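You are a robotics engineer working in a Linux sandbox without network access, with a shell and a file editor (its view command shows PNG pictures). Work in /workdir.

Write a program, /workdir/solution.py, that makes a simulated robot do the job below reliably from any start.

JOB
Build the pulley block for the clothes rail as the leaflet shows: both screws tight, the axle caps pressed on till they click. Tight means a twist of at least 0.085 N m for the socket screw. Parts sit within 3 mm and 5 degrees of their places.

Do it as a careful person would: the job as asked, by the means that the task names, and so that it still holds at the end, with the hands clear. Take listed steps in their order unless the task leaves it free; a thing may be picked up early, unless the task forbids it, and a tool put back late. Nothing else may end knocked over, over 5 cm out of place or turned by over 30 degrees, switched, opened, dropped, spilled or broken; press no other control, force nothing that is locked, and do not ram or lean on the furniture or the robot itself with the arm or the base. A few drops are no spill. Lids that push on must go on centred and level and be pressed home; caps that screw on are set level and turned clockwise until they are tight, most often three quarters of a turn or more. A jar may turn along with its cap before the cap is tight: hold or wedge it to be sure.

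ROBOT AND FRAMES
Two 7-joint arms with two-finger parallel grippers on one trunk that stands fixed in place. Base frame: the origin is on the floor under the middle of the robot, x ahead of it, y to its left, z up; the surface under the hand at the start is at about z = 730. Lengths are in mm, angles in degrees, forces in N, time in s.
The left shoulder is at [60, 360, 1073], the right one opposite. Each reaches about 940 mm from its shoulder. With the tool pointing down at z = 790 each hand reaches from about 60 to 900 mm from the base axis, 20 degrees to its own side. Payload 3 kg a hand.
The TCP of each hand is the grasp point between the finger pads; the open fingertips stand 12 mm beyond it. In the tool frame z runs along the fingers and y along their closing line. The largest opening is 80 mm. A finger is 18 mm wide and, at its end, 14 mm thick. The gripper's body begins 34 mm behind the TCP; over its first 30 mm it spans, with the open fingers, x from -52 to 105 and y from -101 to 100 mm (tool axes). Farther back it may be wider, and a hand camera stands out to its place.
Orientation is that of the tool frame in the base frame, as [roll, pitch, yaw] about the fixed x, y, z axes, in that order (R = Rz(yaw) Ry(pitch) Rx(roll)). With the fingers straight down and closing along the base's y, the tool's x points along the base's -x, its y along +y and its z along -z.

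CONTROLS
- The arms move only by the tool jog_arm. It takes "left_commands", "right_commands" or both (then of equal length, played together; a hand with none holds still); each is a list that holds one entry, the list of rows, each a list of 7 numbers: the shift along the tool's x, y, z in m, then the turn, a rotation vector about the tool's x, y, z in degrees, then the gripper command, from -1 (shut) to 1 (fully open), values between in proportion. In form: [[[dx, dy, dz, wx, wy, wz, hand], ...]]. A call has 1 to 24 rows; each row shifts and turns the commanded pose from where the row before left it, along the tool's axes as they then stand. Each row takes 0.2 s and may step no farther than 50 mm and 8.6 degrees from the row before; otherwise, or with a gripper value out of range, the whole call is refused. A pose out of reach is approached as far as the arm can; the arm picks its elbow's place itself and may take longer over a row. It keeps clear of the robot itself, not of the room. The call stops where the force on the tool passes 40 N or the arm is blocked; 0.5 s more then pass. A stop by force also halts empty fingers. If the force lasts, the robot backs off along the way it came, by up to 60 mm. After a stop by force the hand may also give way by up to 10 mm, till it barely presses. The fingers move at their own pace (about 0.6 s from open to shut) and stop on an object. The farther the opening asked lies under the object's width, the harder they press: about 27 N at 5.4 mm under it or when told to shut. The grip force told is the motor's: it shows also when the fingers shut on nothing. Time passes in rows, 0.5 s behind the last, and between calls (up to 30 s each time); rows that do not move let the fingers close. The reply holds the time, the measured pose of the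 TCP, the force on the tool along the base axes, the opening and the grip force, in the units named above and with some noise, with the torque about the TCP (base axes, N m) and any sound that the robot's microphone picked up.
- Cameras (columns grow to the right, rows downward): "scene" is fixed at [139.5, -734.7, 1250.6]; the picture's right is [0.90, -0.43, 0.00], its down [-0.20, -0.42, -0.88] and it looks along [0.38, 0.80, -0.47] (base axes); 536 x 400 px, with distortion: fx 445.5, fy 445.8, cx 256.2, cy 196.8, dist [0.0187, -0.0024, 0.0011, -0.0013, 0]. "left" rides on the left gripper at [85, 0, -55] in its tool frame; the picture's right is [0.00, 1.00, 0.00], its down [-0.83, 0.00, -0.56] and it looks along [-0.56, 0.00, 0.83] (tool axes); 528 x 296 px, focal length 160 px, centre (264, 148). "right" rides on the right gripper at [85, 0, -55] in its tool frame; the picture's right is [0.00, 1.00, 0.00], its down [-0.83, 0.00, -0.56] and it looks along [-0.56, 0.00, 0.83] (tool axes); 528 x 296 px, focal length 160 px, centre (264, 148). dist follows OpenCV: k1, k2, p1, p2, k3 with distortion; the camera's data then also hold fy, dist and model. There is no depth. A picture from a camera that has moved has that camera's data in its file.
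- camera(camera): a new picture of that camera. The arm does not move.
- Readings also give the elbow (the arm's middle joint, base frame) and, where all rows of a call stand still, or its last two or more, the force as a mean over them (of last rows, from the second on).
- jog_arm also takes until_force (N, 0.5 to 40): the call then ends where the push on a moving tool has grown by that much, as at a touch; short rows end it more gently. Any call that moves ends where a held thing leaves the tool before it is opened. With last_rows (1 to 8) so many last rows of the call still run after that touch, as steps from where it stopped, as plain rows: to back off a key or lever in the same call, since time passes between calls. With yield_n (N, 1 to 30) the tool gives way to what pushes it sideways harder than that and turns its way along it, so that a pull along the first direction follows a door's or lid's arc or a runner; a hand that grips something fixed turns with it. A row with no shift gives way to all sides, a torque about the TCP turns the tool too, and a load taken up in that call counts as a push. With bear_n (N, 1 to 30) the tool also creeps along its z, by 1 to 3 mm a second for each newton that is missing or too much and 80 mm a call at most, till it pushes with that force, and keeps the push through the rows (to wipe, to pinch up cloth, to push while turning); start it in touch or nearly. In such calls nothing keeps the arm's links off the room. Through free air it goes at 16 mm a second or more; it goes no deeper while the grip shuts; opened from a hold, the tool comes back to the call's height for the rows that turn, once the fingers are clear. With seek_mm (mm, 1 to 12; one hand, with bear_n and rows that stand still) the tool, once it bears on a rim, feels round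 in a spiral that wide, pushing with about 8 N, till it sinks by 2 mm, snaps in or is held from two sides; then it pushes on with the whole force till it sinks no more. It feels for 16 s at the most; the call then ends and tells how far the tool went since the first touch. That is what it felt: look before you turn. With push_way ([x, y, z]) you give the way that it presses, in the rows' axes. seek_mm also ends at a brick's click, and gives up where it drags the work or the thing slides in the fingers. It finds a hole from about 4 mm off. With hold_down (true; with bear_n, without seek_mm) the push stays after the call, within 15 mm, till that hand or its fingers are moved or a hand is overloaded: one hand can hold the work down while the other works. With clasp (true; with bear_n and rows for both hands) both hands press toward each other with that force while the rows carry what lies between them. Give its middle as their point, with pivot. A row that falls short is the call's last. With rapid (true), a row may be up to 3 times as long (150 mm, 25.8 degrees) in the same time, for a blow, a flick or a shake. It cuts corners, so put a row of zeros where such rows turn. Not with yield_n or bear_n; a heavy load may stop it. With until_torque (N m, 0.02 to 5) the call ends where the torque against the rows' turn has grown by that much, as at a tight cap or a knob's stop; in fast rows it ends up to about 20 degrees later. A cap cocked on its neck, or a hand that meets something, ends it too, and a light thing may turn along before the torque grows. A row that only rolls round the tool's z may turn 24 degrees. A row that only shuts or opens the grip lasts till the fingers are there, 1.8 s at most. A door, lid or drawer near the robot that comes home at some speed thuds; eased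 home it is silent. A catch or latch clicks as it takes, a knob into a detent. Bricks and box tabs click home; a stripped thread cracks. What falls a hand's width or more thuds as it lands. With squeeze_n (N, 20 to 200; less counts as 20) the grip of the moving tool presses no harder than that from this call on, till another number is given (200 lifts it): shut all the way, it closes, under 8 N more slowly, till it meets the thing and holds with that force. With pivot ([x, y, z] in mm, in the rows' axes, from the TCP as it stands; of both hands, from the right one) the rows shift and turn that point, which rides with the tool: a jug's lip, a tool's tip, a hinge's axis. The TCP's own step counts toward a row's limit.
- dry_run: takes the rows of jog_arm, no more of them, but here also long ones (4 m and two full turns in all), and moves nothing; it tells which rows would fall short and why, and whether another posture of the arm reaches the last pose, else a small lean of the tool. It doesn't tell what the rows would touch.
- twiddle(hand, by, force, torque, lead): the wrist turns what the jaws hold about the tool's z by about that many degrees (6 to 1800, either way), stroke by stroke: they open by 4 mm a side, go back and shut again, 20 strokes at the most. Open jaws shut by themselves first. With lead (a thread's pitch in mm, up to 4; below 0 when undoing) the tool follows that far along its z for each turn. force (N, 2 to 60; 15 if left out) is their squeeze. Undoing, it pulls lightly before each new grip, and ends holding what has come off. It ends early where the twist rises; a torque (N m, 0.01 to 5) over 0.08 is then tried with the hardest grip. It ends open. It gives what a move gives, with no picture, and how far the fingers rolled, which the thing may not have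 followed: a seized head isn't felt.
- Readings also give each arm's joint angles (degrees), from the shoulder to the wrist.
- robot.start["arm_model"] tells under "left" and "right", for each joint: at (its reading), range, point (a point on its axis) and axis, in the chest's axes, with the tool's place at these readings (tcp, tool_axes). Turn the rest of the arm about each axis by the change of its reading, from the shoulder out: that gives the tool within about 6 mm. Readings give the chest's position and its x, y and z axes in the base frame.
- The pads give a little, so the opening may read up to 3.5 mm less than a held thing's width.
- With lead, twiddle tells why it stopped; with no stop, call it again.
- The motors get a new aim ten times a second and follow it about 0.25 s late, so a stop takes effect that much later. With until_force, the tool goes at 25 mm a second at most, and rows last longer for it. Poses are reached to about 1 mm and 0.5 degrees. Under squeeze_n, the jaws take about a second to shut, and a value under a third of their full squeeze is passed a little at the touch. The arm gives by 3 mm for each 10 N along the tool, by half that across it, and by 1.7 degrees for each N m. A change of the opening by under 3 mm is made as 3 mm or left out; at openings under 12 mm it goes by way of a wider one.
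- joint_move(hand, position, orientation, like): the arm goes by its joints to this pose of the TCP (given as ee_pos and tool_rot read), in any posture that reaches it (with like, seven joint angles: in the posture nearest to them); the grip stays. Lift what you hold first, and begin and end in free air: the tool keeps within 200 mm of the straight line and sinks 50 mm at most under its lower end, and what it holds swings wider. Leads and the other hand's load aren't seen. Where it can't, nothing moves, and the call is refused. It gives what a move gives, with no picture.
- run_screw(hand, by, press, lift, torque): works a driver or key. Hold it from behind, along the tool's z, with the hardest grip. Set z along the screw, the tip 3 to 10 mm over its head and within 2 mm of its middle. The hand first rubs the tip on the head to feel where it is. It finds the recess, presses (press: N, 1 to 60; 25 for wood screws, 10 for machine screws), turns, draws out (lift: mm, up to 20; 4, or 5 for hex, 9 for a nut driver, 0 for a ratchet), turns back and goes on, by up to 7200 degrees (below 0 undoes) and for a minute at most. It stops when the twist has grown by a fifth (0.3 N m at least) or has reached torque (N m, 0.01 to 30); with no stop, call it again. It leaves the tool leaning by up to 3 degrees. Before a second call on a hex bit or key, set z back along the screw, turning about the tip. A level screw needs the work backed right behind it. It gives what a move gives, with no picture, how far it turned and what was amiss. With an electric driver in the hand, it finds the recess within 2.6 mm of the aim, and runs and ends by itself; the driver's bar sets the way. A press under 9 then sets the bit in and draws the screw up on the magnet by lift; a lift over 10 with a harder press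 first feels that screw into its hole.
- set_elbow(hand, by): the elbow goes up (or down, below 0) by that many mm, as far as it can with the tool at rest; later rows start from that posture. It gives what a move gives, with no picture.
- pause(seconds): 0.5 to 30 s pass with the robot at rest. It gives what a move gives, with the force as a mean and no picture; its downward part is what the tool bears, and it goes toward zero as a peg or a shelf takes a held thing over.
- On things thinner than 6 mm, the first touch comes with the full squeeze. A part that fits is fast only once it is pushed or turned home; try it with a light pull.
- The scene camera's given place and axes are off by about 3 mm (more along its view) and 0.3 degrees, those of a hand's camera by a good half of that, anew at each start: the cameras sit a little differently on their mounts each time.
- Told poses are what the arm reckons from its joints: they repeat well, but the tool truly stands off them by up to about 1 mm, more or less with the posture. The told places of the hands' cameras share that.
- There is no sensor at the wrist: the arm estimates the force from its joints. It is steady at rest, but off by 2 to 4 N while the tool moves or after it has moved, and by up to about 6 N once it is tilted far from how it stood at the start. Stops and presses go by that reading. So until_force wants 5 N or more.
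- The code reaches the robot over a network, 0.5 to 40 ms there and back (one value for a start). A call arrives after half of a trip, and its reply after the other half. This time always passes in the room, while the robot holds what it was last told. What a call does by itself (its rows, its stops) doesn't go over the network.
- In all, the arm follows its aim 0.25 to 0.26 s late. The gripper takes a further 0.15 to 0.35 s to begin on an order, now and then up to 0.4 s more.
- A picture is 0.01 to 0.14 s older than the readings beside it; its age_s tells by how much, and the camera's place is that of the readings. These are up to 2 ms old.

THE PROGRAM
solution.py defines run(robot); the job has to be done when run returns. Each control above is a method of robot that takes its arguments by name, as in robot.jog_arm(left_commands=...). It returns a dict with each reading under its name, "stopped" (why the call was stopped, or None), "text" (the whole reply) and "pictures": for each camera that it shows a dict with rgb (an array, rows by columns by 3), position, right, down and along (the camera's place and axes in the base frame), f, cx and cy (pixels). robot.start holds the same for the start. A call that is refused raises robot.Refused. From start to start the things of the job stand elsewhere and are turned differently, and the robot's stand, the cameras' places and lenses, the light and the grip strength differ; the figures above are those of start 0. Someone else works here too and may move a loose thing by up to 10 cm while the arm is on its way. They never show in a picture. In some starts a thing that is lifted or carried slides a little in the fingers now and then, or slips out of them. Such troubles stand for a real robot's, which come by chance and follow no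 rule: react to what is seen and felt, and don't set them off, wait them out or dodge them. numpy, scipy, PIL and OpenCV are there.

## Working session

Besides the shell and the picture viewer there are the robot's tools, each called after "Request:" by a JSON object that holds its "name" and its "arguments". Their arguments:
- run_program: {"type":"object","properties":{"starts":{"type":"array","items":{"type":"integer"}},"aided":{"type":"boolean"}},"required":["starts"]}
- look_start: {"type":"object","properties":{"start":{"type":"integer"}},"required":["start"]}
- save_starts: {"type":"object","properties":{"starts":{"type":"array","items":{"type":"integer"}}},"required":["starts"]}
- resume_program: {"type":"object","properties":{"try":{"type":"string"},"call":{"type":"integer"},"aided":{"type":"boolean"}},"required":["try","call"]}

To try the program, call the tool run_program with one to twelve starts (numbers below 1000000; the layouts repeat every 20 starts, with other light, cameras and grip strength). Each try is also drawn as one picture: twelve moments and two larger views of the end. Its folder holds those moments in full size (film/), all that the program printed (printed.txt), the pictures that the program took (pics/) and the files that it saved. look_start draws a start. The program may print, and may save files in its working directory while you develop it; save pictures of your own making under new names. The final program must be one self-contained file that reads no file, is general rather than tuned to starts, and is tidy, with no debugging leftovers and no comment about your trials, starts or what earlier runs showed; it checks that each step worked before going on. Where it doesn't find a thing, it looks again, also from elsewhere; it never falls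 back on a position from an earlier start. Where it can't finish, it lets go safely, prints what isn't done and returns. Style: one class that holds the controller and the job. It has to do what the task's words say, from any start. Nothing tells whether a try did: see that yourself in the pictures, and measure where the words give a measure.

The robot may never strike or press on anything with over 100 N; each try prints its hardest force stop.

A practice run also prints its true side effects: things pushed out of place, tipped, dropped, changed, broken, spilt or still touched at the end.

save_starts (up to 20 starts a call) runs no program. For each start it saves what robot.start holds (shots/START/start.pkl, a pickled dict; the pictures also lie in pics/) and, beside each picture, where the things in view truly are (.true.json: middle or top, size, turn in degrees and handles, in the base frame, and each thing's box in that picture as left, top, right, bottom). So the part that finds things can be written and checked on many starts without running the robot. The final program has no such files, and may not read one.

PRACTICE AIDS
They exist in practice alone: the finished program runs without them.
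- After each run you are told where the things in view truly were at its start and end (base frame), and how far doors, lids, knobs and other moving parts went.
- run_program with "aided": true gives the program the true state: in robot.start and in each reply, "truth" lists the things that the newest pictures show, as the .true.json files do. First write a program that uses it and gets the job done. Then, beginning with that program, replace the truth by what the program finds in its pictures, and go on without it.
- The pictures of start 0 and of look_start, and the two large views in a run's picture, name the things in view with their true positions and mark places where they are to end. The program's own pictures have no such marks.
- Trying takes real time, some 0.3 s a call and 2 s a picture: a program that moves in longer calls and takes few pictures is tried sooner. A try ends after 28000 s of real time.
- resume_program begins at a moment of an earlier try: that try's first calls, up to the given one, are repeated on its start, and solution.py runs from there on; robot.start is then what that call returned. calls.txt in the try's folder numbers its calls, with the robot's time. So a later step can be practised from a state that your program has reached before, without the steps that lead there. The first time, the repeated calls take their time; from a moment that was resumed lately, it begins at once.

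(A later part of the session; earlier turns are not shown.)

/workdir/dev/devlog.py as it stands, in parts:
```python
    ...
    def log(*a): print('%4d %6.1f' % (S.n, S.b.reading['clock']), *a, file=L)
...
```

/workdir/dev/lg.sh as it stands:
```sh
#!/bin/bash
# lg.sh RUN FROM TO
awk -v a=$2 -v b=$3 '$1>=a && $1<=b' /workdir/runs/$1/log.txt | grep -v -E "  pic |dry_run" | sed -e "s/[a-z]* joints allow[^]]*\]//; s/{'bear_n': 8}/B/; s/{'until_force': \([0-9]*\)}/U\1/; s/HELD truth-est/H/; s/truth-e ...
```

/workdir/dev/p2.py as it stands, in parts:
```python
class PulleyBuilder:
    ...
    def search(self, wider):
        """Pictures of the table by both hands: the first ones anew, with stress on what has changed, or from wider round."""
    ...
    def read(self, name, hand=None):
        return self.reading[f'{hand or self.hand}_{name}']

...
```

```bash
cd /workdir/dev; grep -n -E "DROP|SNAG" ../runs/028_start197/log.txt | head -8 | cut -c1-100; n=$(grep "DROP hex" ../runs/028_start197/log.txt | awk '{print $1}'); ./lg.sh 028_start197 $((n-3)) $((n+62)) 150 | grep -v -E "share 0\.[012]" | head -90
```

```text
395: 229  366.7 DROP upper cheek 6 7
398: 231  369.8 SNAG RuntimeError('DRILL the upper cheek slipped')
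543: 337  609.5 DROP hex screwdriver 2 18
546: 339  611.8 SNAG RuntimeError('DRILL the hex screwdriver slipped')
709: 451  829.7 SNAG RuntimeError('the driver missed the socket')
785: 503  927.2 SNAG RuntimeError('the axle cap does not go into its seat')
822: 527  975.8 SNAG RuntimeError('the axle cap does not go into its seat')
858: 550 1023.7 SNAG RuntimeError('the axle cap does not go into its seat')
 334 604.1 confirm 1 hex screwdriver [540.7 -305.6 815. ] moved [-0.4 -0.1 0. ] share 0.57 merit 4.6 T [-0.7 0.6 0. ] tilt 0 yaw -90
 335 607.2 r 12 U7 [540.8 -305.4 858.8] [67.4 -0.1 0.1] F [0.3, 0.1, 1.5] w 40.1 
 336 608.5 r 2 [540.9 -305.6 858.7] [67.4 -0.1 0.1] F [0.4, 0.1, 1.2] w 25.5 
 336 608.5 ways 760 ('cost 1', ([67.5, -0. , 0. ]), ([67.5, -0. , 0. ]), 'lean 0')
 337 609.5 r 2 [541.1 -306.2 911.4] [67.4 -0.1 0.2] F [0.5, -0.1, -1.4] w 25.5 H [-0.1 -0.3 0.3] tilt 1 yaw -90 
 337 609.5 DROP hex screwdriver 2 18
 338 611.0 r 5 [524.8 -200.3 912.4] [96.6 -0.2 0.1] F [-0.7, -0.2, -1.9] w 41.5 
 339 611.8 r 1 [525. -200.8 912.5] [96.5 -0.2 -0. ] F [-0.8, -0.2, -1.9] w 41.5 
 339 611.8 SNAG RuntimeError('DRILL the hex screwdriver slipped')
 339 611.8 TIGHTEN right (0, 71, 772.5)
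 339 611.8 FIND right hex screwdriver
 340 613.6 r 6 [505.3 -171.2 840.5] [124. -0.1 0.2] F [-0.9, -0.4, -0.3] w 41.5 
 342 616.6 r 12 [548.3 -173.9 840.4] [49.1 -0. 0.1] F [-0.8, 0.3, 0.9] w 41.5 
 343 616.6 recognise 2 hex screwdriver [552.1 -183.1 758.5] moved lean 90 share 0.57 merit 7.5 [(90, 5.8), (100, 5.6), (100, 5.6)] T [-1.1 4.1 -3.5] t
 344 631.0 r 7 [557. -119.6 849.1] [82.5 0.2 -0.2] F [-0.3, 0.5, -0.5] w 41.5 
 346 634.0 r 12 [588. -149.4 849.2] [7.7 -0.3 0.2] F [-0.5, -0.1, -0.3] w 41.5 
 347 634.0 recognise 2 hex screwdriver [552. -181.3 758.9] moved lean 90 share 0.56 merit 7.2 [(90, 4.5), (90, 3.6), (103, 3.4)] T [-1. 2.3 -3.9] tilt
 347 634.0 TAKE right hex screwdriver 
 347 634.0 ways 0 []
 347 634.0 TAKE right hex screwdriver 
 349 642.8 r 13 [553.4 -152.4 793.2] [87.6 0.2 -0.1] F [-0.8, -0.7, -0.4] w 37.7 
 350 642.8 confirm 1 hex screwdriver [552.2 -185.1 758.6] moved [-0.1 -3.8 -0.3] lean 90 share 0.53 merit 5.1 T [-1.2 6.1 -3.6] tilt 90 yaw -2
 350 642.8 confirm 3 hex screwdriver [552.2 -181.3 757.4] moved [0.1 0. -1.5] lean 90 share 0.55 merit 8.9 T [-1.2 2.3 -2.4] tilt 90 yaw -2
 351 645.2 r 8 U7 [553.1 -152.1 764.3] [87.6 0.2 -0.1] F [0.7, 0.0, -0.6] w 37.7 
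 352 646.6 r 2 [553.1 -152.1 764.4] [87.6 0.2 -0.1] F [0.7, 0.1, -0.4] w 25.2 
 352 646.6 ways 18 ('cost 3', ([87.7, -0. , 0. ]), ([-7.3, -0. , 0. ]), 'lean 90')
 352 646.6 SET_DOWN right 
 353 647.3 r 1 [553.3 -153. 791.8] [87.5 0.2 0. ] F [0.6, -1.1, -1.6] w 25.2 H [-0. 2.2 -4.3] tilt 90 yaw -2 
 354 651.7 r 19 [355.8 -131.5 792.9] [-7.1 0.3 -0.1] F [0.5, -1.3, -1.1] w 25.2 H [2.2 -0.1 -4.5] tilt 90 yaw -97 
 355 654.6 r 11 U6 [356.2 -131.4 764.5] [-7.1 0.3 -0.1] F [-0.7, -0.4, 0.7] w 25.2 H [1.8 -0.2 -4.1] tilt 90 yaw -97 STOP
 356 656.0 r 2 [356.2 -131.3 764.5] [-7.1 0.3 -0.1] F [-0.6, 0.0, -0.1] w 35.4 
 356 656.0 FIND right hex screwdriver
 357 656.7 r 1 [355.4 -131.7 794.5] [-7.1 0.2 -0.1] F [0.1, -0.1, -0.1] w 35.4 
 358 658.5 r 6 [388.4 -118.2 849.4] [22.5 -0. 0.4] F [0.8, -1.9, -0.6] w 35.4 
 360 661.5 r 12 [351.5 -97.1 848.8] [97.7 -0.1 -0. ] F [0.2, -0.6, -0.4] w 35.4 
 361 661.5 recognise 2 hex screwdriver [331.1 -131.8 773.2] moved lean 107 share 0.51 merit 5.4 [(90, 5.4), (90, 4.6), (90, 4.3)] T [-2.1 3.8 -18.2] t
 361 661.5 TAKE right hex screwdriver 
 363 670.9 r 15 [358.4 -133.5 807.9] [-3.4 2.1 -1.2] F [0.0, -0.7, 0.9] w 38.4 
 364 670.9 confirm 1 hex screwdriver [327.6 -130.7 773.3] moved [-3.5 1.2 0.1] lean 107 share 0.33 merit 0.7 T [1.4 2.7 -18.3] tilt 90 yaw -97
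 364 670.9 confirm 3 hex screwdriver [331.7 -131.6 772.7] moved [0.6 0.3 -0.5] lean 107 share 0.44 merit 5.1 T [-2.7 3.6 -17.7] tilt 90 yaw -97
 365 671.9 r 1 [358.4 -133.5 807.9] [-3.3 2.1 -1.2] F [0.0, -0.6, 1.1] w 38.4 
 366 674.5 r 10 U7 [359.2 -132.7 769.2] [-3.3 2.2 -1.2] F [-0.2, -0.9, 0.8] w 38.4 
 367 675.8 r 2 [359.3 -132.7 769.3] [-3.3 2.1 -1.2] F [0.0, -1.0, 1.4] w 25.2 
 367 675.8 ways 18 ('cost 4', ([-3.3, 2.3, -1.2]), ([-7.3, -15. , -0. ]), 'lean 90')
 367 675.8 SET_DOWN right 
 368 676.8 r 2 [359.1 -133.2 801.4] [-3.4 2.2 -1.2] F [-0.2, -0.4, -0.8] w 25.2 H [-3.5 -0.5 -18.4] tilt 90 yaw -93 
 369 678.5 r 6 [354.7 -130.6 791.8] [-7.2 -14.9 0. ] F [-0.4, -0.8, -1.6] w 25.2 H [1.7 0.1 -18.5] tilt 73 yaw -60 
 370 680.7 r 11 U6 [354. -131.1 772.5] [-7.3 -15.1 0.1] F [-0.3, -1.2, -1.6] w 25.2 H [0.4 0.6 -13.1] tilt 83 yaw -82 STOP
 371 682.1 r 2 [354.8 -130.4 772.9] [-7.2 -15.1 0.1] F [-0.7, 0.1, -1.1] w 35.0 
 371 682.1 FIND right hex screwdriver
 372 683.0 r 2 [355.1 -129.9 806. ] [-7.2 -15. 0.1] F [-0.9, -0.8, -0.9] w 35.0 
 373 684.8 r 5 [390.1 -126.6 858.7] [7.9 0. 0.2] F [-0.1, 1.1, -1.0] w 35.0 
 375 688.2 r 14 [350.4 -96.6 857.7] [97.7 0.1 0.1] F [-0.5, -0.2, -0.8] w 35.0 
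 376 688.2 recognise 2 hex screwdriver [328.6 -125.2 755.2] moved lean 90 share 0.50 merit 5.3 [(90, 5.2), (90, 4.3), (90, 4.1)] T [-1.6 -1.8 -0.2] ti
 376 688.2 TAKE right hex screwdriver 
 376 688.2 ways 0 []
 376 688.2 TAKE right hex screwdriver 
 378 697.8 r 16 [376.3 -132.9 789.5] [-10.1 0. 0.2] F [-0.3, 0.8, -0.7] w 38.1 
 379 697.8 confirm 1 hex screwdriver [326.7 -124.4 755.6] moved [-1.9 0.6 0.4] lean 90 share 0.34 merit 1.0 T [0.3 -2.6 -0.6] tilt 90 yaw -97
 379 697.8 confirm 3 hex screwdriver [328.5 -125. 755.2] moved [-0.1 0.1 -0. ] lean 90 share 0.43 merit 4.4 T [-1.5 -2. -0.2] tilt 90 yaw -97
 380 700.2 r 8 U7 [376.4 -133.4 760.4] [-10.1 0. 0.2] F [-0.6, -0.3, 0.1] w 38.1 
 381 701.5 r 2 [376.5 -133.3 760.5] [-10.1 -0.1 -0.1] F [0.0, -0.2, 0.7] w 25.5 
 381 701.5 ways 18 ('cost 3', ([-10.2, 0. , -0. ]), ([172.7, -0. , 0. ]), 'lean 90')
 381 701.5 SET_DOWN right 
 382 702.5 r 2 [376. -133.9 792. ] [-10.1 -0.1 -0.2] F [-0.1, -0.6, -0.9] w 25.5 H [-0.1 0.4 0.3] tilt 90 yaw -100 
 383 707.9 r 24 [346.3 -129.1 792.5] [128.8 0.2 -0.2] F [-0.6, -0.3, -1.7] w 25.5 H [0.2 0.1 -0.5] tilt 90 yaw 38 
 384 710.4 r 10 [336.3 -128.3 801.3] [172.3 -0.1 -0. ] F [-1.0, 0.3, -1.6] w 25.5 H [0.4 -0.2 -0. ] tilt 90 yaw 82 
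 385 713.8 r 14 U6 [336.6 -127.8 761.2] [172.7 -0.2 0.1] F [0.3, 0.2, -0.1] w 25.5 H [0.1 -0. 0.2] tilt 90 yaw 83 
 386 715.1 r 2 [336.5 -127.9 761.3] [172.7 -0.1 0.1] F [0.3, 0.3, 0.5] w 35.4 
 386 715.1 FIND right hex screwdriver
 387 716.1 r 2 [336.7 -127.7 791. ] [172.7 -0.1 0.1] F [0.3, -0.7, -0.9] w 35.4 
 388 717.9 r 6 [327.9 -109.2 845.7] [143.1 0.2 0.1] F [0.9, -0.7, -0.9] w 35.4 
 390 720.9 r 12 [369.4 -97.8 845.6] [68. -0. 0.] F [-0.4, -0.5, -1.0] w 35.4 
 391 720.9 recognise 2 hex screwdriver [386.2 -134.6 755.5] moved lean 90 share 0.55 merit 6.9 [(100, 6.2), (109, 5.2), (90, 4.7)] T [-1.2 0.6 -0.5] t
 391 720.9 TAKE right hex screwdriver 
 393 729.3 r 13 [359. -130.6 793.5] [-7.7 -20. -0.1] F [-0.7, -0.5, -1.6] w 38.4 
 394 729.3 confirm 1 hex screwdriver [385.4 -134.1 756.1] moved [-0.9 0.2 0.6] lean 90 share 0.52 merit 4.3 T [-0.4 0.1 -1.1] tilt 90 yaw 83
 394 729.3 confirm 3 hex screwdriver [385.9 -134.5 755.7] moved [-0.4 0. 0.2] lean 90 share 0.55 merit 8.5 T [-0.9 0.5 -0.7] tilt 90 yaw 83
 395 731.6 r 8 U7 [359.1 -130.7 763.6] [-7.7 -20. -0.1] F [-1.4, 1.0, -0.3] w 38.4 
 396 733.0 r 2 [359.1 -130.7 763.7] [-7.7 -20. -0.1] F [-1.3, 1.0, -0.2] w 25.2 
 396 733.0 ways 91 ('cost 52', ([-7.8, -20. , 0. ]), ([90., 70., 0.]), 'lean 0')
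 396 733.0 INSERT right 
 396 733.0 SIGHT right 
 397 734.0 r 2 [358.9 -130.8 811. ] [-7.7 -19.9 -0.1] F [-0.8, 0.1, -0.6] w 25.2 H [-0.7 0.5 -0.7] tilt 90 yaw 83 
 398 739.3 r 24 [540.3 -297. 906.3] [90.2 69.7 0.3] F [0.5, -0.1, -2.0] w 25.2 H [-0.2 -0.9 0.8] tilt 1 yaw -112 
 399 740.2 r 1 [540.2 -297. 905.9] [90.2 70.1 0.2] F [-0.2, -0.3, -1.9] w 25.2 H [-0.2 -0.7 0.1] tilt 1 yaw -113 
```

```bash
cd /workdir/dev; ./lg.sh 028_start197 425 492 135 | grep -v -E "share 0\.[012]" | head -90
```

```text
 425 788.5 r 14 U6 [476. 19.9 902.7] [157.5 -0.9 -0.1] F [-0.6, -0.7, 0.1] w 27.5 H [-0.4 0.2 0.2] tilt 1 yaw 22 STOP
 426 790.0 r 5 B [477. 20.4 901.5] [145.1 -1. -0. ] F [0.8, -2.3, 6.8] w 27.5 H [-0.3 -0.2 0.4] tilt 1 yaw 10 
 427 791.5 r 5 B [476.6 20.6 901.4] [133.2 -0.8 0. ] F [1.0, -0.9, 7.2] w 27.5 H [0. -0.2 0.5] tilt 1 yaw -2 
 428 793.1 r 5 B [476.7 20.1 898.8] [121.2 -1. -0.1] F [-0.7, -1.6, 7.9] w 27.5 H [-1. 0.2 0.1] tilt 1 yaw -14 
 429 794.6 r 5 B [475.7 20.4 898.8] [109.5 -0.9 -0.2] F [-0.8, 0.3, 6.0] w 27.5 H [0. -0. 0.1] tilt 0 yaw -25 
 430 796.2 r 5 B [475.6 20.8 898.7] [97.8 -1. -0.1] F [-2.0, -0.3, 8.8] w 27.5 H [0.3 -0.4 0.2] tilt 0 yaw -36 
 431 797.1 r 2 [475.8 20.6 898.7] [102.9 -1.2 -0.1] F [-1.6, 0.2, 9.3] w 27.5 H [0.1 -0.4 0.2] tilt 0 yaw -31 
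 431 797.1 TIGHTEN right (0, -65, 772.5)
 432 797.9 r 1 [475.8 19.3 914.1] [102.4 -1.1 -0.1] F [-1.0, 0.9, -1.6] w 27.5 H [0.1 -0. 0.8] tilt 0 yaw -31 
 433 798.6 r 1 [475.8 20.9 918.8] [102.9 -1.1 -0.1] F [-1.0, 0.3, -1.9] w 27.5 H [0.1 -0.6 0.1] tilt 0 yaw -31 
 434 801.2 r 10 [490.1 -115.4 918.4] [145.6 -1.2 -0.1] F [-0.6, 0.9, -1.3] w 27.5 H [0.7 -0.5 0.5] tilt 0 yaw 12 
 435 806.1 r 20 U6 [490.1 -115.3 896.6] [145.6 -1.2 -0.1] F [-0.2, -0.8, -0.2] w 27.5 H [-0.3 -0.6 0.3] tilt 0 yaw 12 STOP
 435 806.1 SIGHT right 
 436 806.9 r 1 [489.8 -115.7 917.7] [145.6 -1.2 -0.1] F [0.4, 0.9, -2.1] w 27.5 H [-0. -0.2 0.2] tilt 0 yaw 12 
 437 808.2 r 4 [475.5 -115.5 922.9] [145.6 -1.2 -0.1] F [-0.4, -0.2, -0.1] w 27.5 H [0.3 -0.4 0. ] tilt 0 yaw 12 
 438 808.2 tip hex screwdriver [1.6 -0.2] 0.64 slack 1.4 lean 0.2 T [0.3 -0.4 0. ] tilt 0 yaw 12
 438 808.2 host [-0.1 -0.3 -0.2]
 439 809.2 r 1 [474.9 -116.2 911.4] [145.1 -0.9 0.3] F [-0.8, -0.2, -0.6] w 27.5 H [-0.1 -0.3 0.5] tilt 0 yaw 11 
 440 812.6 r 14 U6 [475.3 -115.7 902.5] [145.1 -0.9 0.3] F [0.2, -0.5, -0.6] w 27.5 H [0.5 -0.8 0.4] tilt 1 yaw 11 STOP
 441 814.2 r 5 B [475.9 -115. 902.3] [133.2 -1. 0.1] F [-0.5, 0.8, 7.3] w 27.5 H [-0.1 -0.7 0.6] tilt 0 yaw 0 
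 442 815.8 r 5 B [475.9 -115.4 902.3] [121.3 -1.1 -0.4] F [-1.1, 0.5, 7.9] w 27.5 H [-0.3 -0.5 0.6] tilt 0 yaw -12 
 443 817.3 r 5 B [474.8 -116.2 902.4] [108.9 -1.1 -0.6] F [1.5, 1.2, 6.1] w 27.5 H [-0.3 -0.7 0.5] tilt 0 yaw -25 
 444 818.8 r 5 B [474.1 -116.8 901.3] [97.2 -1.2 -0.2] F [-0.6, -1.0, 9.7] w 27.5 H [-0.3 0. 0.6] tilt 1 yaw -36 
 445 820.4 r 5 B [473.5 -116.3 901.5] [85.3 -1.1 -0.4] F [0.4, -1.6, 7.4] w 27.5 H [0.2 -0.4 0.4] tilt 1 yaw -48 
 446 821.9 r 5 B [474. -116.2 901.3] [73. -1.2 -0.1] F [0.4, -1.0, 5.7] w 27.5 H [-0. -0.6 0.6] tilt 1 yaw -61 
 447 823.5 r 5 B [473.8 -116.2 898.7] [61.1 -1.1 -0.2] F [-0.1, 1.3, 7.0] w 27.5 H [0.2 -0.5 0.2] tilt 1 yaw -73 
 448 825.0 r 5 B [473.7 -116.2 898.7] [49.6 -1.2 -0.2] F [1.2, 1.3, 7.2] w 27.5 H [0.3 -0.5 0.2] tilt 1 yaw -84 
 449 826.6 r 5 B [474.1 -116.2 898.5] [37.5 -1.1 0.1] F [1.1, 0.6, 8.3] w 27.5 H [0.2 0.3 0.4] tilt 0 yaw -94 
 450 828.1 r 5 B [473.9 -116.5 897.7] [25.3 -1.2 0.1] F [1.2, 0.3, 6.3] w 26.5 H [0.3 0.5 1.2] tilt 0 yaw -94 
 451 829.7 r 5 B [473.4 -116.5 897.3] [13.7 -1.3 -0. ] F [1.1, -0.6, 6.4] w 25.5 H [0.7 0.5 1.6] tilt 0 yaw -98 
 451 829.7 SNAG RuntimeError('the driver missed the socket')
 451 829.7 TIGHTEN right (0, -65, 772.5)
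 452 830.5 r 1 [472.5 -117.3 914.3] [13.2 -1.1 -0.1] F [-0.7, -0.1, -4.5] w 25.5 H [0.8 0.4 1.6] tilt 0 yaw -99 
 453 831.3 r 1 [474.2 -115.7 918.9] [13.8 -1. -0. ] F [-2.1, 0.0, -3.1] w 25.5 H [1.2 0.8 2. ] tilt 0 yaw -98 
 454 836.8 r 24 [490. -115.4 918.7] [145.3 -1.2 0.2] F [-0.1, -1.1, -2.0] w 25.5 H [-1.1 0.7 2.2] tilt 0 yaw 33 
 455 837.6 r 1 [490. -115.5 918.5] [145.3 -1.2 0.2] F [-0.3, -1.3, -2.0] w 25.5 H [-1.1 0.8 1.4] tilt 0 yaw 33 
 456 841.6 r 20 U6 [489.8 -115.8 902.7] [145.3 -1.1 -0.3] F [-0.6, 0.2, 0.0] w 25.5 H [-1.2 0.8 1.2] tilt 0 yaw 33 STOP
 456 841.6 SIGHT right 
 457 842.4 r 1 [489.3 -115.9 923.6] [145.3 -1.2 -0.2] F [0.5, -0.5, -0.5] w 25.5 H [-0.6 0.9 7.3] tilt 0 yaw 33 
 458 843.7 r 4 [475.8 -115.6 928.5] [145.3 -1.2 0.2] F [0.1, 1.5, -1.2] w 25.5 H [-0.9 0.9 7.4] tilt 0 yaw 33 
 459 843.7 tip hex screwdriver [-3.4 -0.6] 0.62 slack 0.6 lean 2.0 T [0.2 0.2 7.4] tilt 0 yaw 33
 459 843.7 host [-0.7 -0.8 -1.1]
 460 844.7 r 1 [474.5 -116.3 917.3] [144.3 0.9 -0.2] F [-0.6, -0.6, -0.7] w 25.5 H [-0.2 -0.3 7.6] tilt 2 yaw 32 
 461 847.9 r 14 U6 [475.2 -116.1 909.3] [144.3 0.9 -0.2] F [0.0, 0.9, 1.2] w 25.5 H [0.1 0.5 7.6] tilt 2 yaw 32 STOP
 462 849.4 r 5 B [475.2 -116.1 908.9] [132.3 1. -0.6] F [0.2, 0.8, 7.1] w 25.5 H [-0.2 0.4 8. ] tilt 2 yaw 20 
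 463 851.0 r 5 B [472.6 -116.6 909.2] [120.2 0.7 -0.6] F [0.4, 1.7, 6.5] w 25.5 H [-0.3 -0.1 7.7] tilt 2 yaw 8 
 464 852.5 r 5 B [474.8 -118.3 907.8] [108.1 0.7 -0.1] F [-0.2, 1.9, 6.0] w 25.5 H [-0. 0.9 7.1] tilt 1 yaw -4 
 465 854.0 r 5 B [475. -118.5 907.7] [96.1 0.4 0. ] F [-0.8, 0.2, 7.0] w 25.5 H [-0. 0.9 7.2] tilt 1 yaw -16 
 466 855.6 r 5 B [474.6 -118.4 905.6] [84.2 0.3 -0.4] F [0.9, -1.0, 7.6] w 25.5 H [0.1 0.7 7.3] tilt 1 yaw -28 
 467 857.1 r 5 B [475.5 -118.2 904.6] [72.3 0.6 -0.5] F [1.5, -0.3, 6.9] w 25.5 H [0.3 0.8 7.3] tilt 1 yaw -40 
 468 858.7 r 5 B [475.5 -118.5 904.4] [60.7 0.3 0.1] F [-1.3, 0.6, 8.5] w 25.5 H [0.7 0.7 7.5] tilt 1 yaw -51 
 469 860.2 r 5 B [475.6 -118.8 904.4] [48.7 0.4 0.1] F [-0.3, -0.8, 5.3] w 25.5 H [0.7 -0. 7.5] tilt 1 yaw -63 
 470 861.2 r 2 [474.9 -118.5 904.3] [54.1 0.4 -0.2] F [0.6, 0.6, 6.1] w 25.5 H [0.2 0.9 7.6] tilt 1 yaw -58 
 470 861.2 FIT right hex screwdriver (65, -254, 844)
 470 861.2 INSERT right 
 470 861.2 SIGHT right 
 471 862.0 r 1 [474.5 -118.6 920.7] [53.8 0.8 -0.1] F [-0.9, -0.8, -1.9] w 25.5 H [-0.1 0.2 8.2] tilt 1 yaw -58 
 472 864.7 r 11 [541.1 -304.9 929. ] [22.3 0.8 -0.1] F [-0.8, 0.6, -0.9] w 25.5 H [0.5 0.2 7.9] tilt 1 yaw -90 
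 473 864.7 tip hex screwdriver [-3.4 -0.6] 0.50 slack inf lean 0.1 T [0.5 0.2 7.9] tilt 1 yaw -90
 473 864.7 host [0. 0. 0.]
 474 865.6 r 1 [541. -305.2 918.2] [22.3 0.9 -0.1] F [-0.1, 0.4, -0.6] w 25.5 H [0.7 0.5 7.7] tilt 1 yaw -90 
 475 866.4 r 1 [541.1 -305.1 918.3] [22.3 0.8 -0.1] F [-0.2, 0.5, -0.4] w 25.5 H [0.5 0.4 7.6] tilt 1 yaw -90 
 476 867.1 r 1 [541.1 -305.1 918.3] [22.3 0.8 -0.1] F [-0.1, 0.5, -0.7] w 25.5 H [0.5 0.4 7.6] tilt 1 yaw -90 
 477 872.5 r 24 U5 [540.7 -304.4 894.3] [22.3 0.9 -0.1] F [0.3, 0.4, -0.8] w 25.5 H [1. 0.7 7.6] tilt 1 yaw -90 
 478 877.9 r 24 U5 [540.8 -304.9 870.5] [22.3 0.8 -0.1] F [-0.2, -0.2, -0.7] w 25.5 H [0.8 0.2 7.4] tilt 1 yaw -90 
 479 880.0 r 8 U5 [540.6 -304.9 862.6] [22.3 0.8 -0.1] F [-0.7, 0.7, -0.8] w 25.5 H [1. 0.2 7.3] tilt 1 yaw -90 
 480 881.3 r 2 [540.6 -304.9 862.7] [22.8 0.8 -0.1] F [-1.1, -0.6, 0.0] w 37.7 
 480 881.3 FIND right hex screwdriver
 481 882.3 r 2 [540. -305.6 903. ] [22.9 0.8 -0.1] F [0.3, 1.5, -1.2] w 37.7 
 482 883.9 r 5 [572.4 -292.4 931.4] [21.6 -0.1 0. ] F [-1.4, -0.1, -1.0] w 37.7 
 484 886.9 r 12 [535.4 -270.7 931.3] [96.4 -0. -0.2] F [-0.2, 0.5, -0.5] w 37.7 
 485 886.9 confirm 2 hex screwdriver [540.5 -305.7 814.8] moved [-0.3 -0.6 -0.2] share 0.53 merit 5.2 T [-0.5 0.7 0.2] tilt 0 yaw -89
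 485 886.9 confirm 2 hex screwdriver [540.5 -305.7 814.8] moved [-0.3 -0.6 -0.2] share 0.53 merit 5.2 T [-0.5 0.7 0.2] tilt 0 yaw -89
 485 886.9 FIT right axle cap (0, 25, 792)
 485 886.9 FIND right axle cap
 486 889.9 r 11 [331.6 -190.1 789.5] [100.9 -0.1 -0.1] F [-0.3, -0.8, 0.1] w 37.7 
 488 893.0 r 12 [369.5 -209.3 789.4] [26.1 -0. -0.2] F [-0.5, 0.5, -1.3] w 37.7 
 489 893.0 recognise 2 axle cap [336.9 -224.4 748.2] moved share 0.69 merit 6.9 [(180, 4.4), (90, 3.0), (90, 2.7)] T [-0.9 0.4 -0.2] ti
 489 893.0 TAKE right axle cap 
 491 896.5 r 9 [336.7 -223.9 785.9] [75. -0. -0.2] F [-0.5, 0.9, -0.7] w 32.6 
 492 896.5 confirm 1 axle cap [337. -224.2 748.1] moved [0.1 0.2 -0.1] share 0.71 merit 4.7 T [-1. 0.2 -0.1] tilt 0 yaw -44
 492 896.5 confirm 3 axle cap [336.9 -224.3 748.1] moved [0. 0.1 -0.1] share 0.71 merit 8.6 T [-0.9 0.3 -0.1] tilt 0 yaw -44
```

```bash
cd /workdir/dev; awk '$1>=446 && $1<=451' ../runs/028_start197/log.txt | grep -o "Mz [-0-9.]* w [0-9.]*" | tr '\n' ';'; echo; n=$(grep "DROP sock" ../runs/028_start199/log.txt | awk '{print $1}'); ./lg.sh 028_start199 $((n)) $((n+62)) 150 | grep -E "recog|ways|U7|U11|SNAG|trace|confirm|DROP|TAKE" | head -32
```

```text
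Mz 0.02 w 27.5;Mz 0.07 w 27.5;Mz 0.16 w 27.5;Mz 0.25 w 27.5;Mz 0.2 w 26.5;Mz 0.32 w 25.5;
 285 440.1 DROP socket screw 9 13
 287 443.7 SNAG RuntimeError('DRILL the socket screw slipped')
 293 456.0 confirm 2 socket screw [473.4 124. 772.6] moved [-1.2 3. 0.1] share 0.32 merit 0.2 T [-0.4 20. 11.4] tilt 130 yaw 49
 293 456.0 recognise 2 socket screw [474.4 125.2 794.6] moved lean 74 share 0.38 merit 1.5 [(62, 1.3), (75, 1.0), (87, 0.7)] T [-1.4 18.8 -10.6] tilt 
 303 477.1 trace [464.9 -96.5 745.6] lean 90 yaw -178 score 3.59 T [11.1 120.5 23.4] tilt 0 yaw -88 truth-est [-19.9 -18.5 23.4] tilt 0 yaw -90
 307 483.3 recognise 2 socket screw [467.1 -100.7 767.9] moved lean 96 share 0.55 merit 4.3 [(87, 3.5), (87, 3.2), (87, 2.8)] T [-22.1 -14.3 1.1] tilt
 307 483.3 TAKE right socket screw 
 310 487.5 confirm 1 socket screw [470. -98.9 767.9] moved [2.9 1.8 0. ] lean 96 share 0.32 merit 0.3 T [-25. -16.1 1.1] tilt 0 yaw -90
 310 487.5 confirm 3 socket screw [467.5 -100.7 767.9] moved [0.4 0. -0. ] lean 96 share 0.46 merit 3.6 T [-22.5 -14.3 1.1] tilt 0 yaw -90
 311 490.4 r 10 U7 [467. -100.2 778.7] [-2.9 -1.5 0.1] F [-1.1, 0.2, 1.8] w 20.4 STOP
 312 491.1 r 1 U11 [467.1 -100.4 778.7] [-3. -1.3 0.4] F [-4.8, 1.8, 11.7] w 20.2 
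 312 491.1 SNAG RuntimeError('the hand met something on its way down')
 317 498.0 recognise 2 socket screw [456.9 -97.5 759.6] moved lean 123 share 0.59 merit 4.5 [(87, 4.4), (87, 4.2), (132, 4.2)] T [-11.9 -17.5 9.4] til
 326 516.7 trace [464.8 -96.3 745.6] lean 90 yaw 179 score 3.66 T [11.2 120.3 23.4] tilt 0 yaw -88 truth-est [-19.8 -18.7 23.4] tilt 0 yaw -90
 330 525.7 recognise 2 socket screw [465.5 -100.3 766.3] moved lean 87 share 0.40 merit 1.9 [(87, 1.4), (87, 1.1), (87, 1.0)] T [-20.5 -14.7 2.7] tilt
 330 525.7 TAKE right socket screw 
 330 525.7 ways 0 []
 330 525.7 TAKE right socket screw 
 333 528.8 confirm 1 socket screw [468. -99.9 766.3] moved [2.5 0.4 0. ] lean 87 share 0.36 merit 0.9 T [-23. -15.1 2.7] tilt 0 yaw -90
 333 528.8 confirm 3 socket screw [465. -100.2 766.8] moved [-0.5 0.1 0.5] lean 87 share 0.39 merit 2.0 T [-20. -14.8 2.2] tilt 0 yaw -90
 335 531.3 r 5 U7 [484.6 -100.3 778.7] [1.7 -2.8 -0.1] F [-1.1, -1.6, 1.4] w 20.5 STOP
 336 532.4 r 1 U11 [484.5 -100. 778.8] [1.7 -3.3 -0. ] F [-0.9, -0.9, 1.0] w 20.4 STOP
 336 532.4 SNAG RuntimeError('the hand met something on its way down')
 341 539.9 recognise 2 socket screw [469.8 -100.3 766.3] moved lean 87 share 0.45 merit 2.7 [(119, 2.2), (136, 2.2), (87, 2.2)] T [-24.8 -14.7 2.7] ti
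```

```bash
cd /workdir/dev; for r in 195 196 199; do echo == $r; n=$(grep "SNAG" ../runs/028_start$r/log.txt | head -1 | awk '{print $1}'); ./lg.sh 028_start$r $((n-17)) $((n)) 135 | grep -v -E "share 0\.[012]" | tail -22; done
```

```text
== 195
 199 303.6 SIGHT left 
 200 304.5 l 2 [462.4 296. 796.4] [60.8 -0.1 -0. ] F [-1.5, 0.0, -3.4] w 29.8 H [-0.7 -1.2 -0.9] tilt 0 yaw 61 
 201 309.9 l 24 [473.8 42.2 796.5] [-78.3 -0. -0.2] F [-2.4, -0.6, -0.4] w 29.8 H [-0.5 2.3 -1. ] tilt 0 yaw -78 
 202 311.2 l 4 [475.5 20.9 803.9] [-89.8 -0.1 -0.1] F [0.1, 0.7, -2.0] w 29.8 H [-0.4 2.3 -0.4] tilt 0 yaw -90 
 203 311.2 sight hanging eye tip [-0.2 -0. -2.9] lean 1.6 share 0.59 T [-0.4 2.1 2.8] tilt 0 yaw -90
 203 311.2 host [-0.8 -0.4 0.3]
 204 312.1 l 1 [474.4 21.2 803.8] [-89.7 1.1 0.9] F [-1.6, -0.2, -2.6] w 29.8 H [0.5 1.5 2.6] tilt 1 yaw -90 
 205 314.9 l 11 U6 [474.3 20.6 777. ] [-89.7 1.1 0.9] F [-2.0, -1.5, 0.3] w 29.8 H [-0.4 2.1 2.4] tilt 1 yaw -90 STOP
 206 316.2 l 2 [474.3 20.7 777. ] [-89.7 1.1 0.9] F [-1.8, -1.3, 0.3] w 39.8 
 206 316.2 CHECK_SEATED left hanging eye (0, 71, 761)
 207 316.9 l 1 [474.5 20.3 802.2] [-89.8 1.1 0.9] F [0.5, 0.3, -0.4] w 39.8 
 208 318.1 l 3 [474.5 20.4 802. ] [-89.7 1.1 0.9] F [0.5, -0.1, -0.3] w 39.8 
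 209 318.1 confirm 1 hanging eye [474.9 31.9 761.6] moved [-0.6 -5.3 0.6] share 0.60 merit 6.4 T [-0.9 5.1 3.4] tilt 8 yaw -90
 209 318.1 FIND left hanging eye
 210 319.0 l 1 [475. 20.7 827.3] [-89.7 1.2 0.9] F [-2.6, -0.3, -2.6] w 39.8 
 211 320.3 l 4 [469.2 -3.8 840. ] [-98.4 -0. 0.1] F [-3.5, 0.4, -0.6] w 39.8 
 213 323.3 l 12 [506.8 17.1 840. ] [-23.5 0.2 0.1] F [-1.5, -1.0, 0.2] w 39.8 
 214 323.3 confirm 2 hanging eye [475.8 36.5 761.9] moved [-0.5 -0.6 0.9] share 0.72 merit 11.8 T [-1.8 0.5 3.1] tilt 8 yaw -90
 214 323.3 recognise 2 hanging eye [474.9 37.1 764.6] moved share 0.75 merit 13.2 [(11, 12.5), (10, 8.8), (15, 8.4)] T [-0.9 -0.1 0.4] 
 214 323.3 SNAG RuntimeError('the hanging eye is not in its seat')
 214 323.3 FIT left hanging eye (0, 71, 761)
 214 323.3 FIND left hanging eye
== 196
 222 356.2 l 5 [515.7 167.6 786.6] [-75.3 -0. 0.1] F [0.9, 0.5, 0.6] w 33.5 stops so far: 1, the hardest at 40 N
 223 356.2 confirm 1 spacer [516. 166.8 752.5] moved [0.4 -1.1 -0.2] share 0.67 merit 4.8 T [-0. 2.2 0.5] tilt 180 yaw -83
 223 356.2 confirm 3 spacer [515.7 167.8 753. ] moved [0.1 -0.1 0.3] share 0.67 merit 8.6 T [0.3 1.2 0. ] tilt 180 yaw -83
 224 358.0 l 6 U7 [516. 168. 762.7] [-75.2 -0. -0. ] F [0.3, 1.4, 1.8] w 33.5 stops so far: 1, the hardest at 40 N
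 225 359.4 l 2 [516. 168. 762.6] [-75.2 -0. -0. ] F [0.2, 1.4, 1.7] w 18.9 stops so far: 1, the hardest at 40 N
 225 359.4 ways 176 ('cost 1', ([-75., -0., 0.]), ([-89.9, -0. , 0. ]), 'lean 0')
 225 359.4 INSERT left 
 225 359.4 SIGHT left 
 226 360.3 l 2 [515.9 168.4 794.2] [-75.2 -0. -0. ] F [0.7, -1.1, -1.6] w 18.9 H [-0.9 0.7 0.7] tilt 180 yaw -83 stops so far: 1, the h
 227 363.6 l 14 [475.3 -116.9 801.6] [-89.8 -0.2 0.2] F [0.5, 0.0, 0.6] w 18.9 H [-0.3 1. 0.3] tilt 180 yaw -98 stops so far: 1, the ha
 228 363.6 sight spacer tip [-0.3 -1.1 0. ] lean 0.3 share 0.53 T [-0. 2.1 0.3] tilt 180 yaw -98
 228 363.6 host [0.4 -0.2 0.1]
 229 364.5 l 1 [475.9 -115.8 801.6] [-89.7 -0.1 -0.3] F [2.6, 0.2, -0.9] w 18.9 H [0.5 2. 0.3] tilt 180 yaw -98 stops so far: 1, the ha
 230 367.2 l 11 U6 [476.3 -116. 774.4] [-89.8 -0.1 -0.3] F [0.3, 0.3, 0.6] w 18.9 H [0.1 2.2 0.5] tilt 178 yaw -99 stops so far: 1, the
 231 367.9 l 1 [475.9 -115.9 774.3] [-89.8 0.2 0.4] F [-0.8, 0.2, 0.3] w 18.9 H [0.4 2. 0.6] tilt 178 yaw -99 stops so far: 1, the hard
 232 369.2 l 2 U9 [476. -116.7 773.8] [-89.6 0.2 0.5] F [0.7, -1.2, 1.0] w 18.9 H [0.2 2.8 1.1] tilt 175 yaw -100 stops so far: 1, the 
 233 376.7 l 3 {'bear_n': 10, 'seek_mm': 3, 'push_way': [-0.0034906514152237317, -0.008726482333333398, 0.9999558309539394]} [474.4 -11
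 234 377.4 l 1 [474.2 -117.3 773.3] [-89.9 -0. 0.2] F [0.0, 0.3, 1.5] w 18.9 H [0.1 3.5 0.6] tilt 172 yaw -103 stops so far: 1, the har
 235 378.6 l 2 U9 [474.5 -117.5 772.9] [-89.9 -0. 0.3] F [1.0, 0.7, 1.4] w 18.9 H [-0.2 2.7 1. ] tilt 172 yaw -103 stops so far: 1, the
 235 378.6 SNAG RuntimeError('the spacer does not go into its seat')
 235 378.6 FIT left spacer (0, -65, 761)
 235 378.6 SET_DOWN left 
== 199
 205 322.1 TAKE left spacer 
 207 325.8 l 11 [446.2 176.2 786.7] [-74.8 0.1 0.1] F [0.0, 1.2, 0.7] w 33.8 
 208 325.8 confirm 1 spacer [446.8 175.8 752.3] moved [0.4 -0.7 -0.3] share 0.78 merit 6.1 T [0.2 0.2 0.7] tilt 0 yaw 166
 208 325.8 confirm 3 spacer [446.5 176.3 752.6] moved [0.1 -0.1 -0.1] share 0.75 merit 10.2 T [0.5 -0.3 0.4] tilt 0 yaw 166
 209 327.6 l 6 U7 [447.2 176.1 762.9] [-74.8 0.1 0.1] F [0.2, 1.6, 3.7] w 33.8 
 210 329.0 l 2 [447.2 176.1 762.9] [-74.8 0.1 0.1] F [0.3, 1.6, 3.7] w 19.3 
 210 329.0 ways 68 ('cost 21', ([-75., -0., 0.]), ([-90., -0., 0.]), 'lean 0')
 210 329.0 INSERT left 
 210 329.0 SIGHT left 
 211 329.9 l 2 [447. 176.1 802.9] [-74.8 0.1 0.1] F [0.2, 0.5, 0.5] w 19.4 H [0.1 -0.5 0.3] tilt 0 yaw 166 
 212 332.6 l 11 [474.3 -16. 802.1] [-90.2 0.1 -0. ] F [0.3, -0.1, 3.3] w 19.3 H [-0.3 -0.4 0.1] tilt 0 yaw 151 
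 213 332.6 sight spacer tip [-0.3 -0.3 -0. ] lean 0.0 share 0.55 T [-0. -0.1 0.1] tilt 0 yaw 151
 213 332.6 host [0.6 0.3 0.2]
 214 333.5 l 1 [475.4 -14.4 802.1] [-89.7 0.1 0. ] F [-0.8, -1.2, 1.9] w 19.3 H [-0.1 0.3 0.1] tilt 0 yaw 151 
 215 336.2 l 11 U6 [475.7 -14.5 774.8] [-89.7 0.1 0. ] F [0.3, 0.0, 3.1] w 19.3 H [0.6 0.4 0.4] tilt 0 yaw 151 STOP
 216 337.3 l 2 U9 [475.9 -14.9 774.4] [-89.7 0.1 0. ] F [0.5, 1.4, 1.2] w 19.3 H [0.4 0.8 0.8] tilt 4 yaw 151 STOP
 217 344.2 l 3 {'bear_n': 10, 'seek_mm': 3, 'push_way': [-0.001745328365898309, -1.222980050563649e-16, 0.9999984769132877]} [473.5 -14
 218 344.9 l 1 [473.8 -14.8 773.9] [-89.9 0.1 0.2] F [-0.9, 1.1, 0.9] w 19.3 H [0.4 0.7 1.3] tilt 5 yaw 153 
 219 346.0 l 2 U9 [473.8 -15. 773.8] [-89.9 0.1 0.2] F [-0.4, 0.5, 2.2] w 19.3 H [0.4 0.9 1.4] tilt 6 yaw 153 STOP
 219 346.0 SNAG RuntimeError('the spacer does not go into its seat')
 219 346.0 FIT left spacer (0, -65, 761)
 219 346.0 SET_DOWN left 
```

```bash
cd /workdir/dev; cat > t_push.py <<'E'
import glob,re,collections,sys
S=collections.defaultdict(collections.Counter)
for f in sorted(glob.glob('../runs/02[4568]_*/log.txt')):
    L=open(f).read().split('\n'); i=0
    for i,l in enumerate(L):
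        m=re.search(r'  sight (.*?) +tip',l) or re.search(r' sight (.*?) +tip',l)
        if not m or m.group(1) in('axle','socket screw','hex screwdriver'): continue
        seq=''
        for k in L[i+1:i+22]:
            if "'until_force': 6" in k: seq+='6'
            if "'until_force': 9" in k: seq+='9'
            if 'seek_mm' in k: seq+='s'
            if 'CHECK_SEATED' in k: seq+=' ok'; break
            if 'SNAG' in k: seq+=' FAIL'; break
        S[m.group(1)][seq]+=1
for k,v in S.items(): print(k,dict(v))
E
python3 t_push.py; cat ../runs/02[45678]_*/printed.txt | grep Trying | grep -v DRILL | sed 's/[0-9]* mm/N mm/' | sort | uniq -c | sort -rn | cut -c1-120
```

```text
flanged bush {'6 ok': 96}
large sheave {'6 ok': 42, '69 ok': 6}
small sheave {'6 ok': 21, '69s9 ok': 11, '69 ok': 16}
hanging eye {'69 ok': 8, '6 ok': 31, '69s9 ok': 10, '69s9 FAIL': 1}
spacer {'69s9 FAIL': 4, '69s9 ok': 17, '6 ok': 18, '69 ok': 11}
upper cheek {'6 ok': 36, '69s9 ok': 2, '69 ok': 1}
axle cap {'6 ok': 56, '69 ok': 16, '69s9 ok': 3, '69s9 FAIL': 9}
     38 Trying to tighten a screw: the driver missed the socket
     11 Trying to insert a screw: the socket screw does not go into its seat
      9 Trying to set an axle cap on: the axle cap does not go into its seat
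      8 Trying to insert a screw: the hand met something on its way down
      7 Trying to fit the spacer: the left hand did not get through
      7 Trying to fit the spacer: the hand finds no room at the spacer
      7 Trying to fit the hanging eye: the hanging eye slipped from the fingers
      6 Trying to fit the flanged bush: the flanged bush slipped from the fingers
      4 Trying to fit the spacer: the spacer does not go into its seat
      4 Trying to fit the axle: the axle slipped from the fingers
      3 Trying to insert a screw: the right hand did not get through
      3 Trying to fit the upper cheek: the upper cheek slipped from the fingers
      3 Trying to fit the upper cheek: the upper cheek does not come to stand upright
      3 Trying to fit the spacer: the spacer slipped from the fingers
      3 Trying to fit the axle: the hand finds no room at the axle
      2 Trying to set an axle cap on: the hand met something on its way down
      2 Trying to run a screw in: the hand was stopped in a stroke
      2 Trying to fit the upper cheek: the upper cheek does not go into its seat
      2 Trying to fit the small sheave: the small sheave slipped from the fingers
      1 Trying to tighten a screw: the hex screwdriver slipped from the fingers
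      1 Trying to tighten a screw: the hex screwdriver does not go into its seat
      1 Trying to tighten a screw: the hex screwdriver does not come to stand upright
      1 Trying to set an axle cap on: the right hand did not get through
      1 Trying to set an axle cap on: the hand finds no room at the axle cap
      1 Trying to set an axle cap on: the fingers closed to N mm on the axle cap
      1 Trying to set an axle cap on: the axle cap slipped from the fingers
      1 Trying to set an axle cap on: the axle cap is no longer where it was
      1 Trying to set an axle cap on: the axle cap does not come to stand upright
      1 Trying to insert a screw: the fingertips missed the socket screw
      1 Trying to fit the upper cheek: the right hand did not get through
      1 Trying to fit the large sheave: the large sheave slipped from the fingers
      1 Trying to fit the hanging eye: the hanging eye is not in its seat
      1 Trying to fit the hanging eye: the hanging eye is no longer where it was
      1 Trying to fit the hanging eye: the hanging eye does not go into its seat
      1 Trying to fit the hanging eye: the hand met something on its way down
      1 Trying to fit the axle: the fingers closed to N mm on the axle
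      1 Trying to fit the axle: the axle is no longer where it was
      1 Trying to find the bench and the parts: the pictures of the cheeks do not agree
```

```bash
cd /workdir/dev; sed -i 's/ s\/stopped in row.\*\/STOP\/;/ s\/stopped in row.*\/STOP\/; s\/stops so far.*\/\/;/' lg.sh; echo == 194; ./lg.sh 028_start194 0 18 130 | grep -E "mount|SNAG|CALIB|match|BENCH"; for r in 195 196 199 203; do echo == $r; n=$(grep "stops so far: 1" ../runs/028_start$r/log.txt | head -1 | awk '{print $1}'); ./lg.sh 028_start$r $((n-4)) $((n+1)) 135 | grep -v -E "share 0\.[012]" | tail -9; done
```

```text
== 194
 10 15.8 CALIBRATE right
== 195
 349 526.7 r 1 [473.4 -118.1 839.3] [75. -0. 0.] F [0.6, 0.7, 1.4] w 8.8 H [0.5 1.8 0.4] tilt 1 yaw -90 
 350 527.4 r 1 [473.8 -116.9 839.4] [75.1 -0. 0. ] F [0.0, 0.7, 1.3] w 8.8 H [1.1 1.6 0.3] tilt 1 yaw -90 
 351 532.8 r 24 U5 [474.3 -117.5 815.9] [75. -0. 0.] F [1.0, 1.3, 0.2] w 8.8 H [0.6 1.2 -0.2] tilt 1 yaw -90 
 352 537.7 r 22 U5 [474.8 -117.3 795.9] [75. -0. 0.] F [0.1, 0.4, 1.3] w 8.8 H [0.1 2. -0.2] tilt 0 yaw -90 STOP
 353 538.7 r 2 [474. -116.7 795.9] [75. -0. 0.1] F [0.4, 1.5, 0.2] w 18.8 
 353 538.7 CHECK_SEATED right socket screw (0, -65, 772.5)
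 354 540.1 r 1 [473.9 -117.3 820.5] [75.1 -0.1 0. ] F [0.3, 0.7, -1.4] w 18.8 
== 196
 140 238.0 l 11 U7 [578.3 257.8 750.8] [-117.4 4.6 9.1] F [1.6, 0.9, 1.5] w 64.3 
 141 239.6 l 2 [578.4 257.8 750.8] [-117.4 4.6 9.1] F [1.3, 0.9, 1.5] w 49.1 
 141 239.6 ways 18 ('cost 4', ([-117.6, 4.6, 9.1]), ([-181.5, 20. , -0. ]), 'lean 0')
 141 239.6 SET_DOWN left 
 142 240.5 l 2 [577.3 258. 794.1] [-117.4 4.6 9.1] F [2.9, -0.5, -2.2] w 49.1 H [0.1 0.9 -0.1] tilt 17 yaw 126 
 143 244.1 l 15 [373.4 27.9 788.5] [-181.4 20.1 0.1] F [2.2, 1.6, 0.2] w 49.1 H [0.5 0.1 -0.5] tilt 1 yaw 62 
 144 247.0 l 11 U6 [374.1 28.6 756.6] [-181.4 20.1 0.1] F [0.5, 1.4, 0.7] w 49.1 H [0.8 0.4 0.4] tilt 1 yaw 62 
 145 248.5 l 2 [374.1 28.7 756.7] [-181.4 20.1 0.1] F [0.2, 0.1, 0.2] w 59.1 
 145 248.5 FIND left large sheave
== 199
 397 646.5 TAKE right socket screw 
 397 646.5 ways 0 []
 397 646.5 SWEEP right socket screw
 398 649.0 r 6 [501.9 -120.1 791.8] [62.7 0.1 -0.1] F [0.8, -0.2, 1.2] w 0.0 
 399 650.7 r 5 U7 [502.3 -119.2 778.4] [62.8 -0. -0.1] F [0.7, 1.7, 0.3] w 0.8 
 400 651.4 r 1 U11 [502.5 -119.4 778.2] [62.8 0. -0. ] F [-1.4, 3.0, 8.3] w 0.4 
 400 651.4 SNAG RuntimeError('the hand met something on its way down')
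 400 651.4 FIT right socket screw (0, 71, 772.5)
 400 651.4 FIND right socket screw
== 203
 516 1127.0 r 7 [474.3 -17. 817.5] [204.3 0.4 0.2] F [-1.2, 0.0, -0.5] w 19.9 
 517 1128.5 r 5 U7 [474.5 -16.8 798. ] [204.4 0.4 0.2] F [-2.8, 0.2, 0.7] w 19.9 
 518 1134.0 r 22 [474.9 -16.5 798.1] [205.2 -0. 0. ] F [-2.7, -0.5, -0.8] w 19.5 
 519 1139.8 r 22 [475.3 -17.5 797.5] [204.9 0.3 -0. ] F [-2.0, 0.7, 0.2] w 20.7 
 520 1143.3 r 22 [475.5 -16.5 796.6] [-34.8 -0.1 -0.1] F [-1.6, 0.2, -0.3] w 16.8 
 520 1143.3 SNAG RuntimeError('the hand was stopped in a stroke')
 520 1143.3 RUN_IN right (0, -65, 772.5)
 521 1144.5 r 1 [474.5 -16.7 817.5] [-34.8 -0.1 -0.1] F [-2.3, 0.0, -1.7] w 20.7 
```

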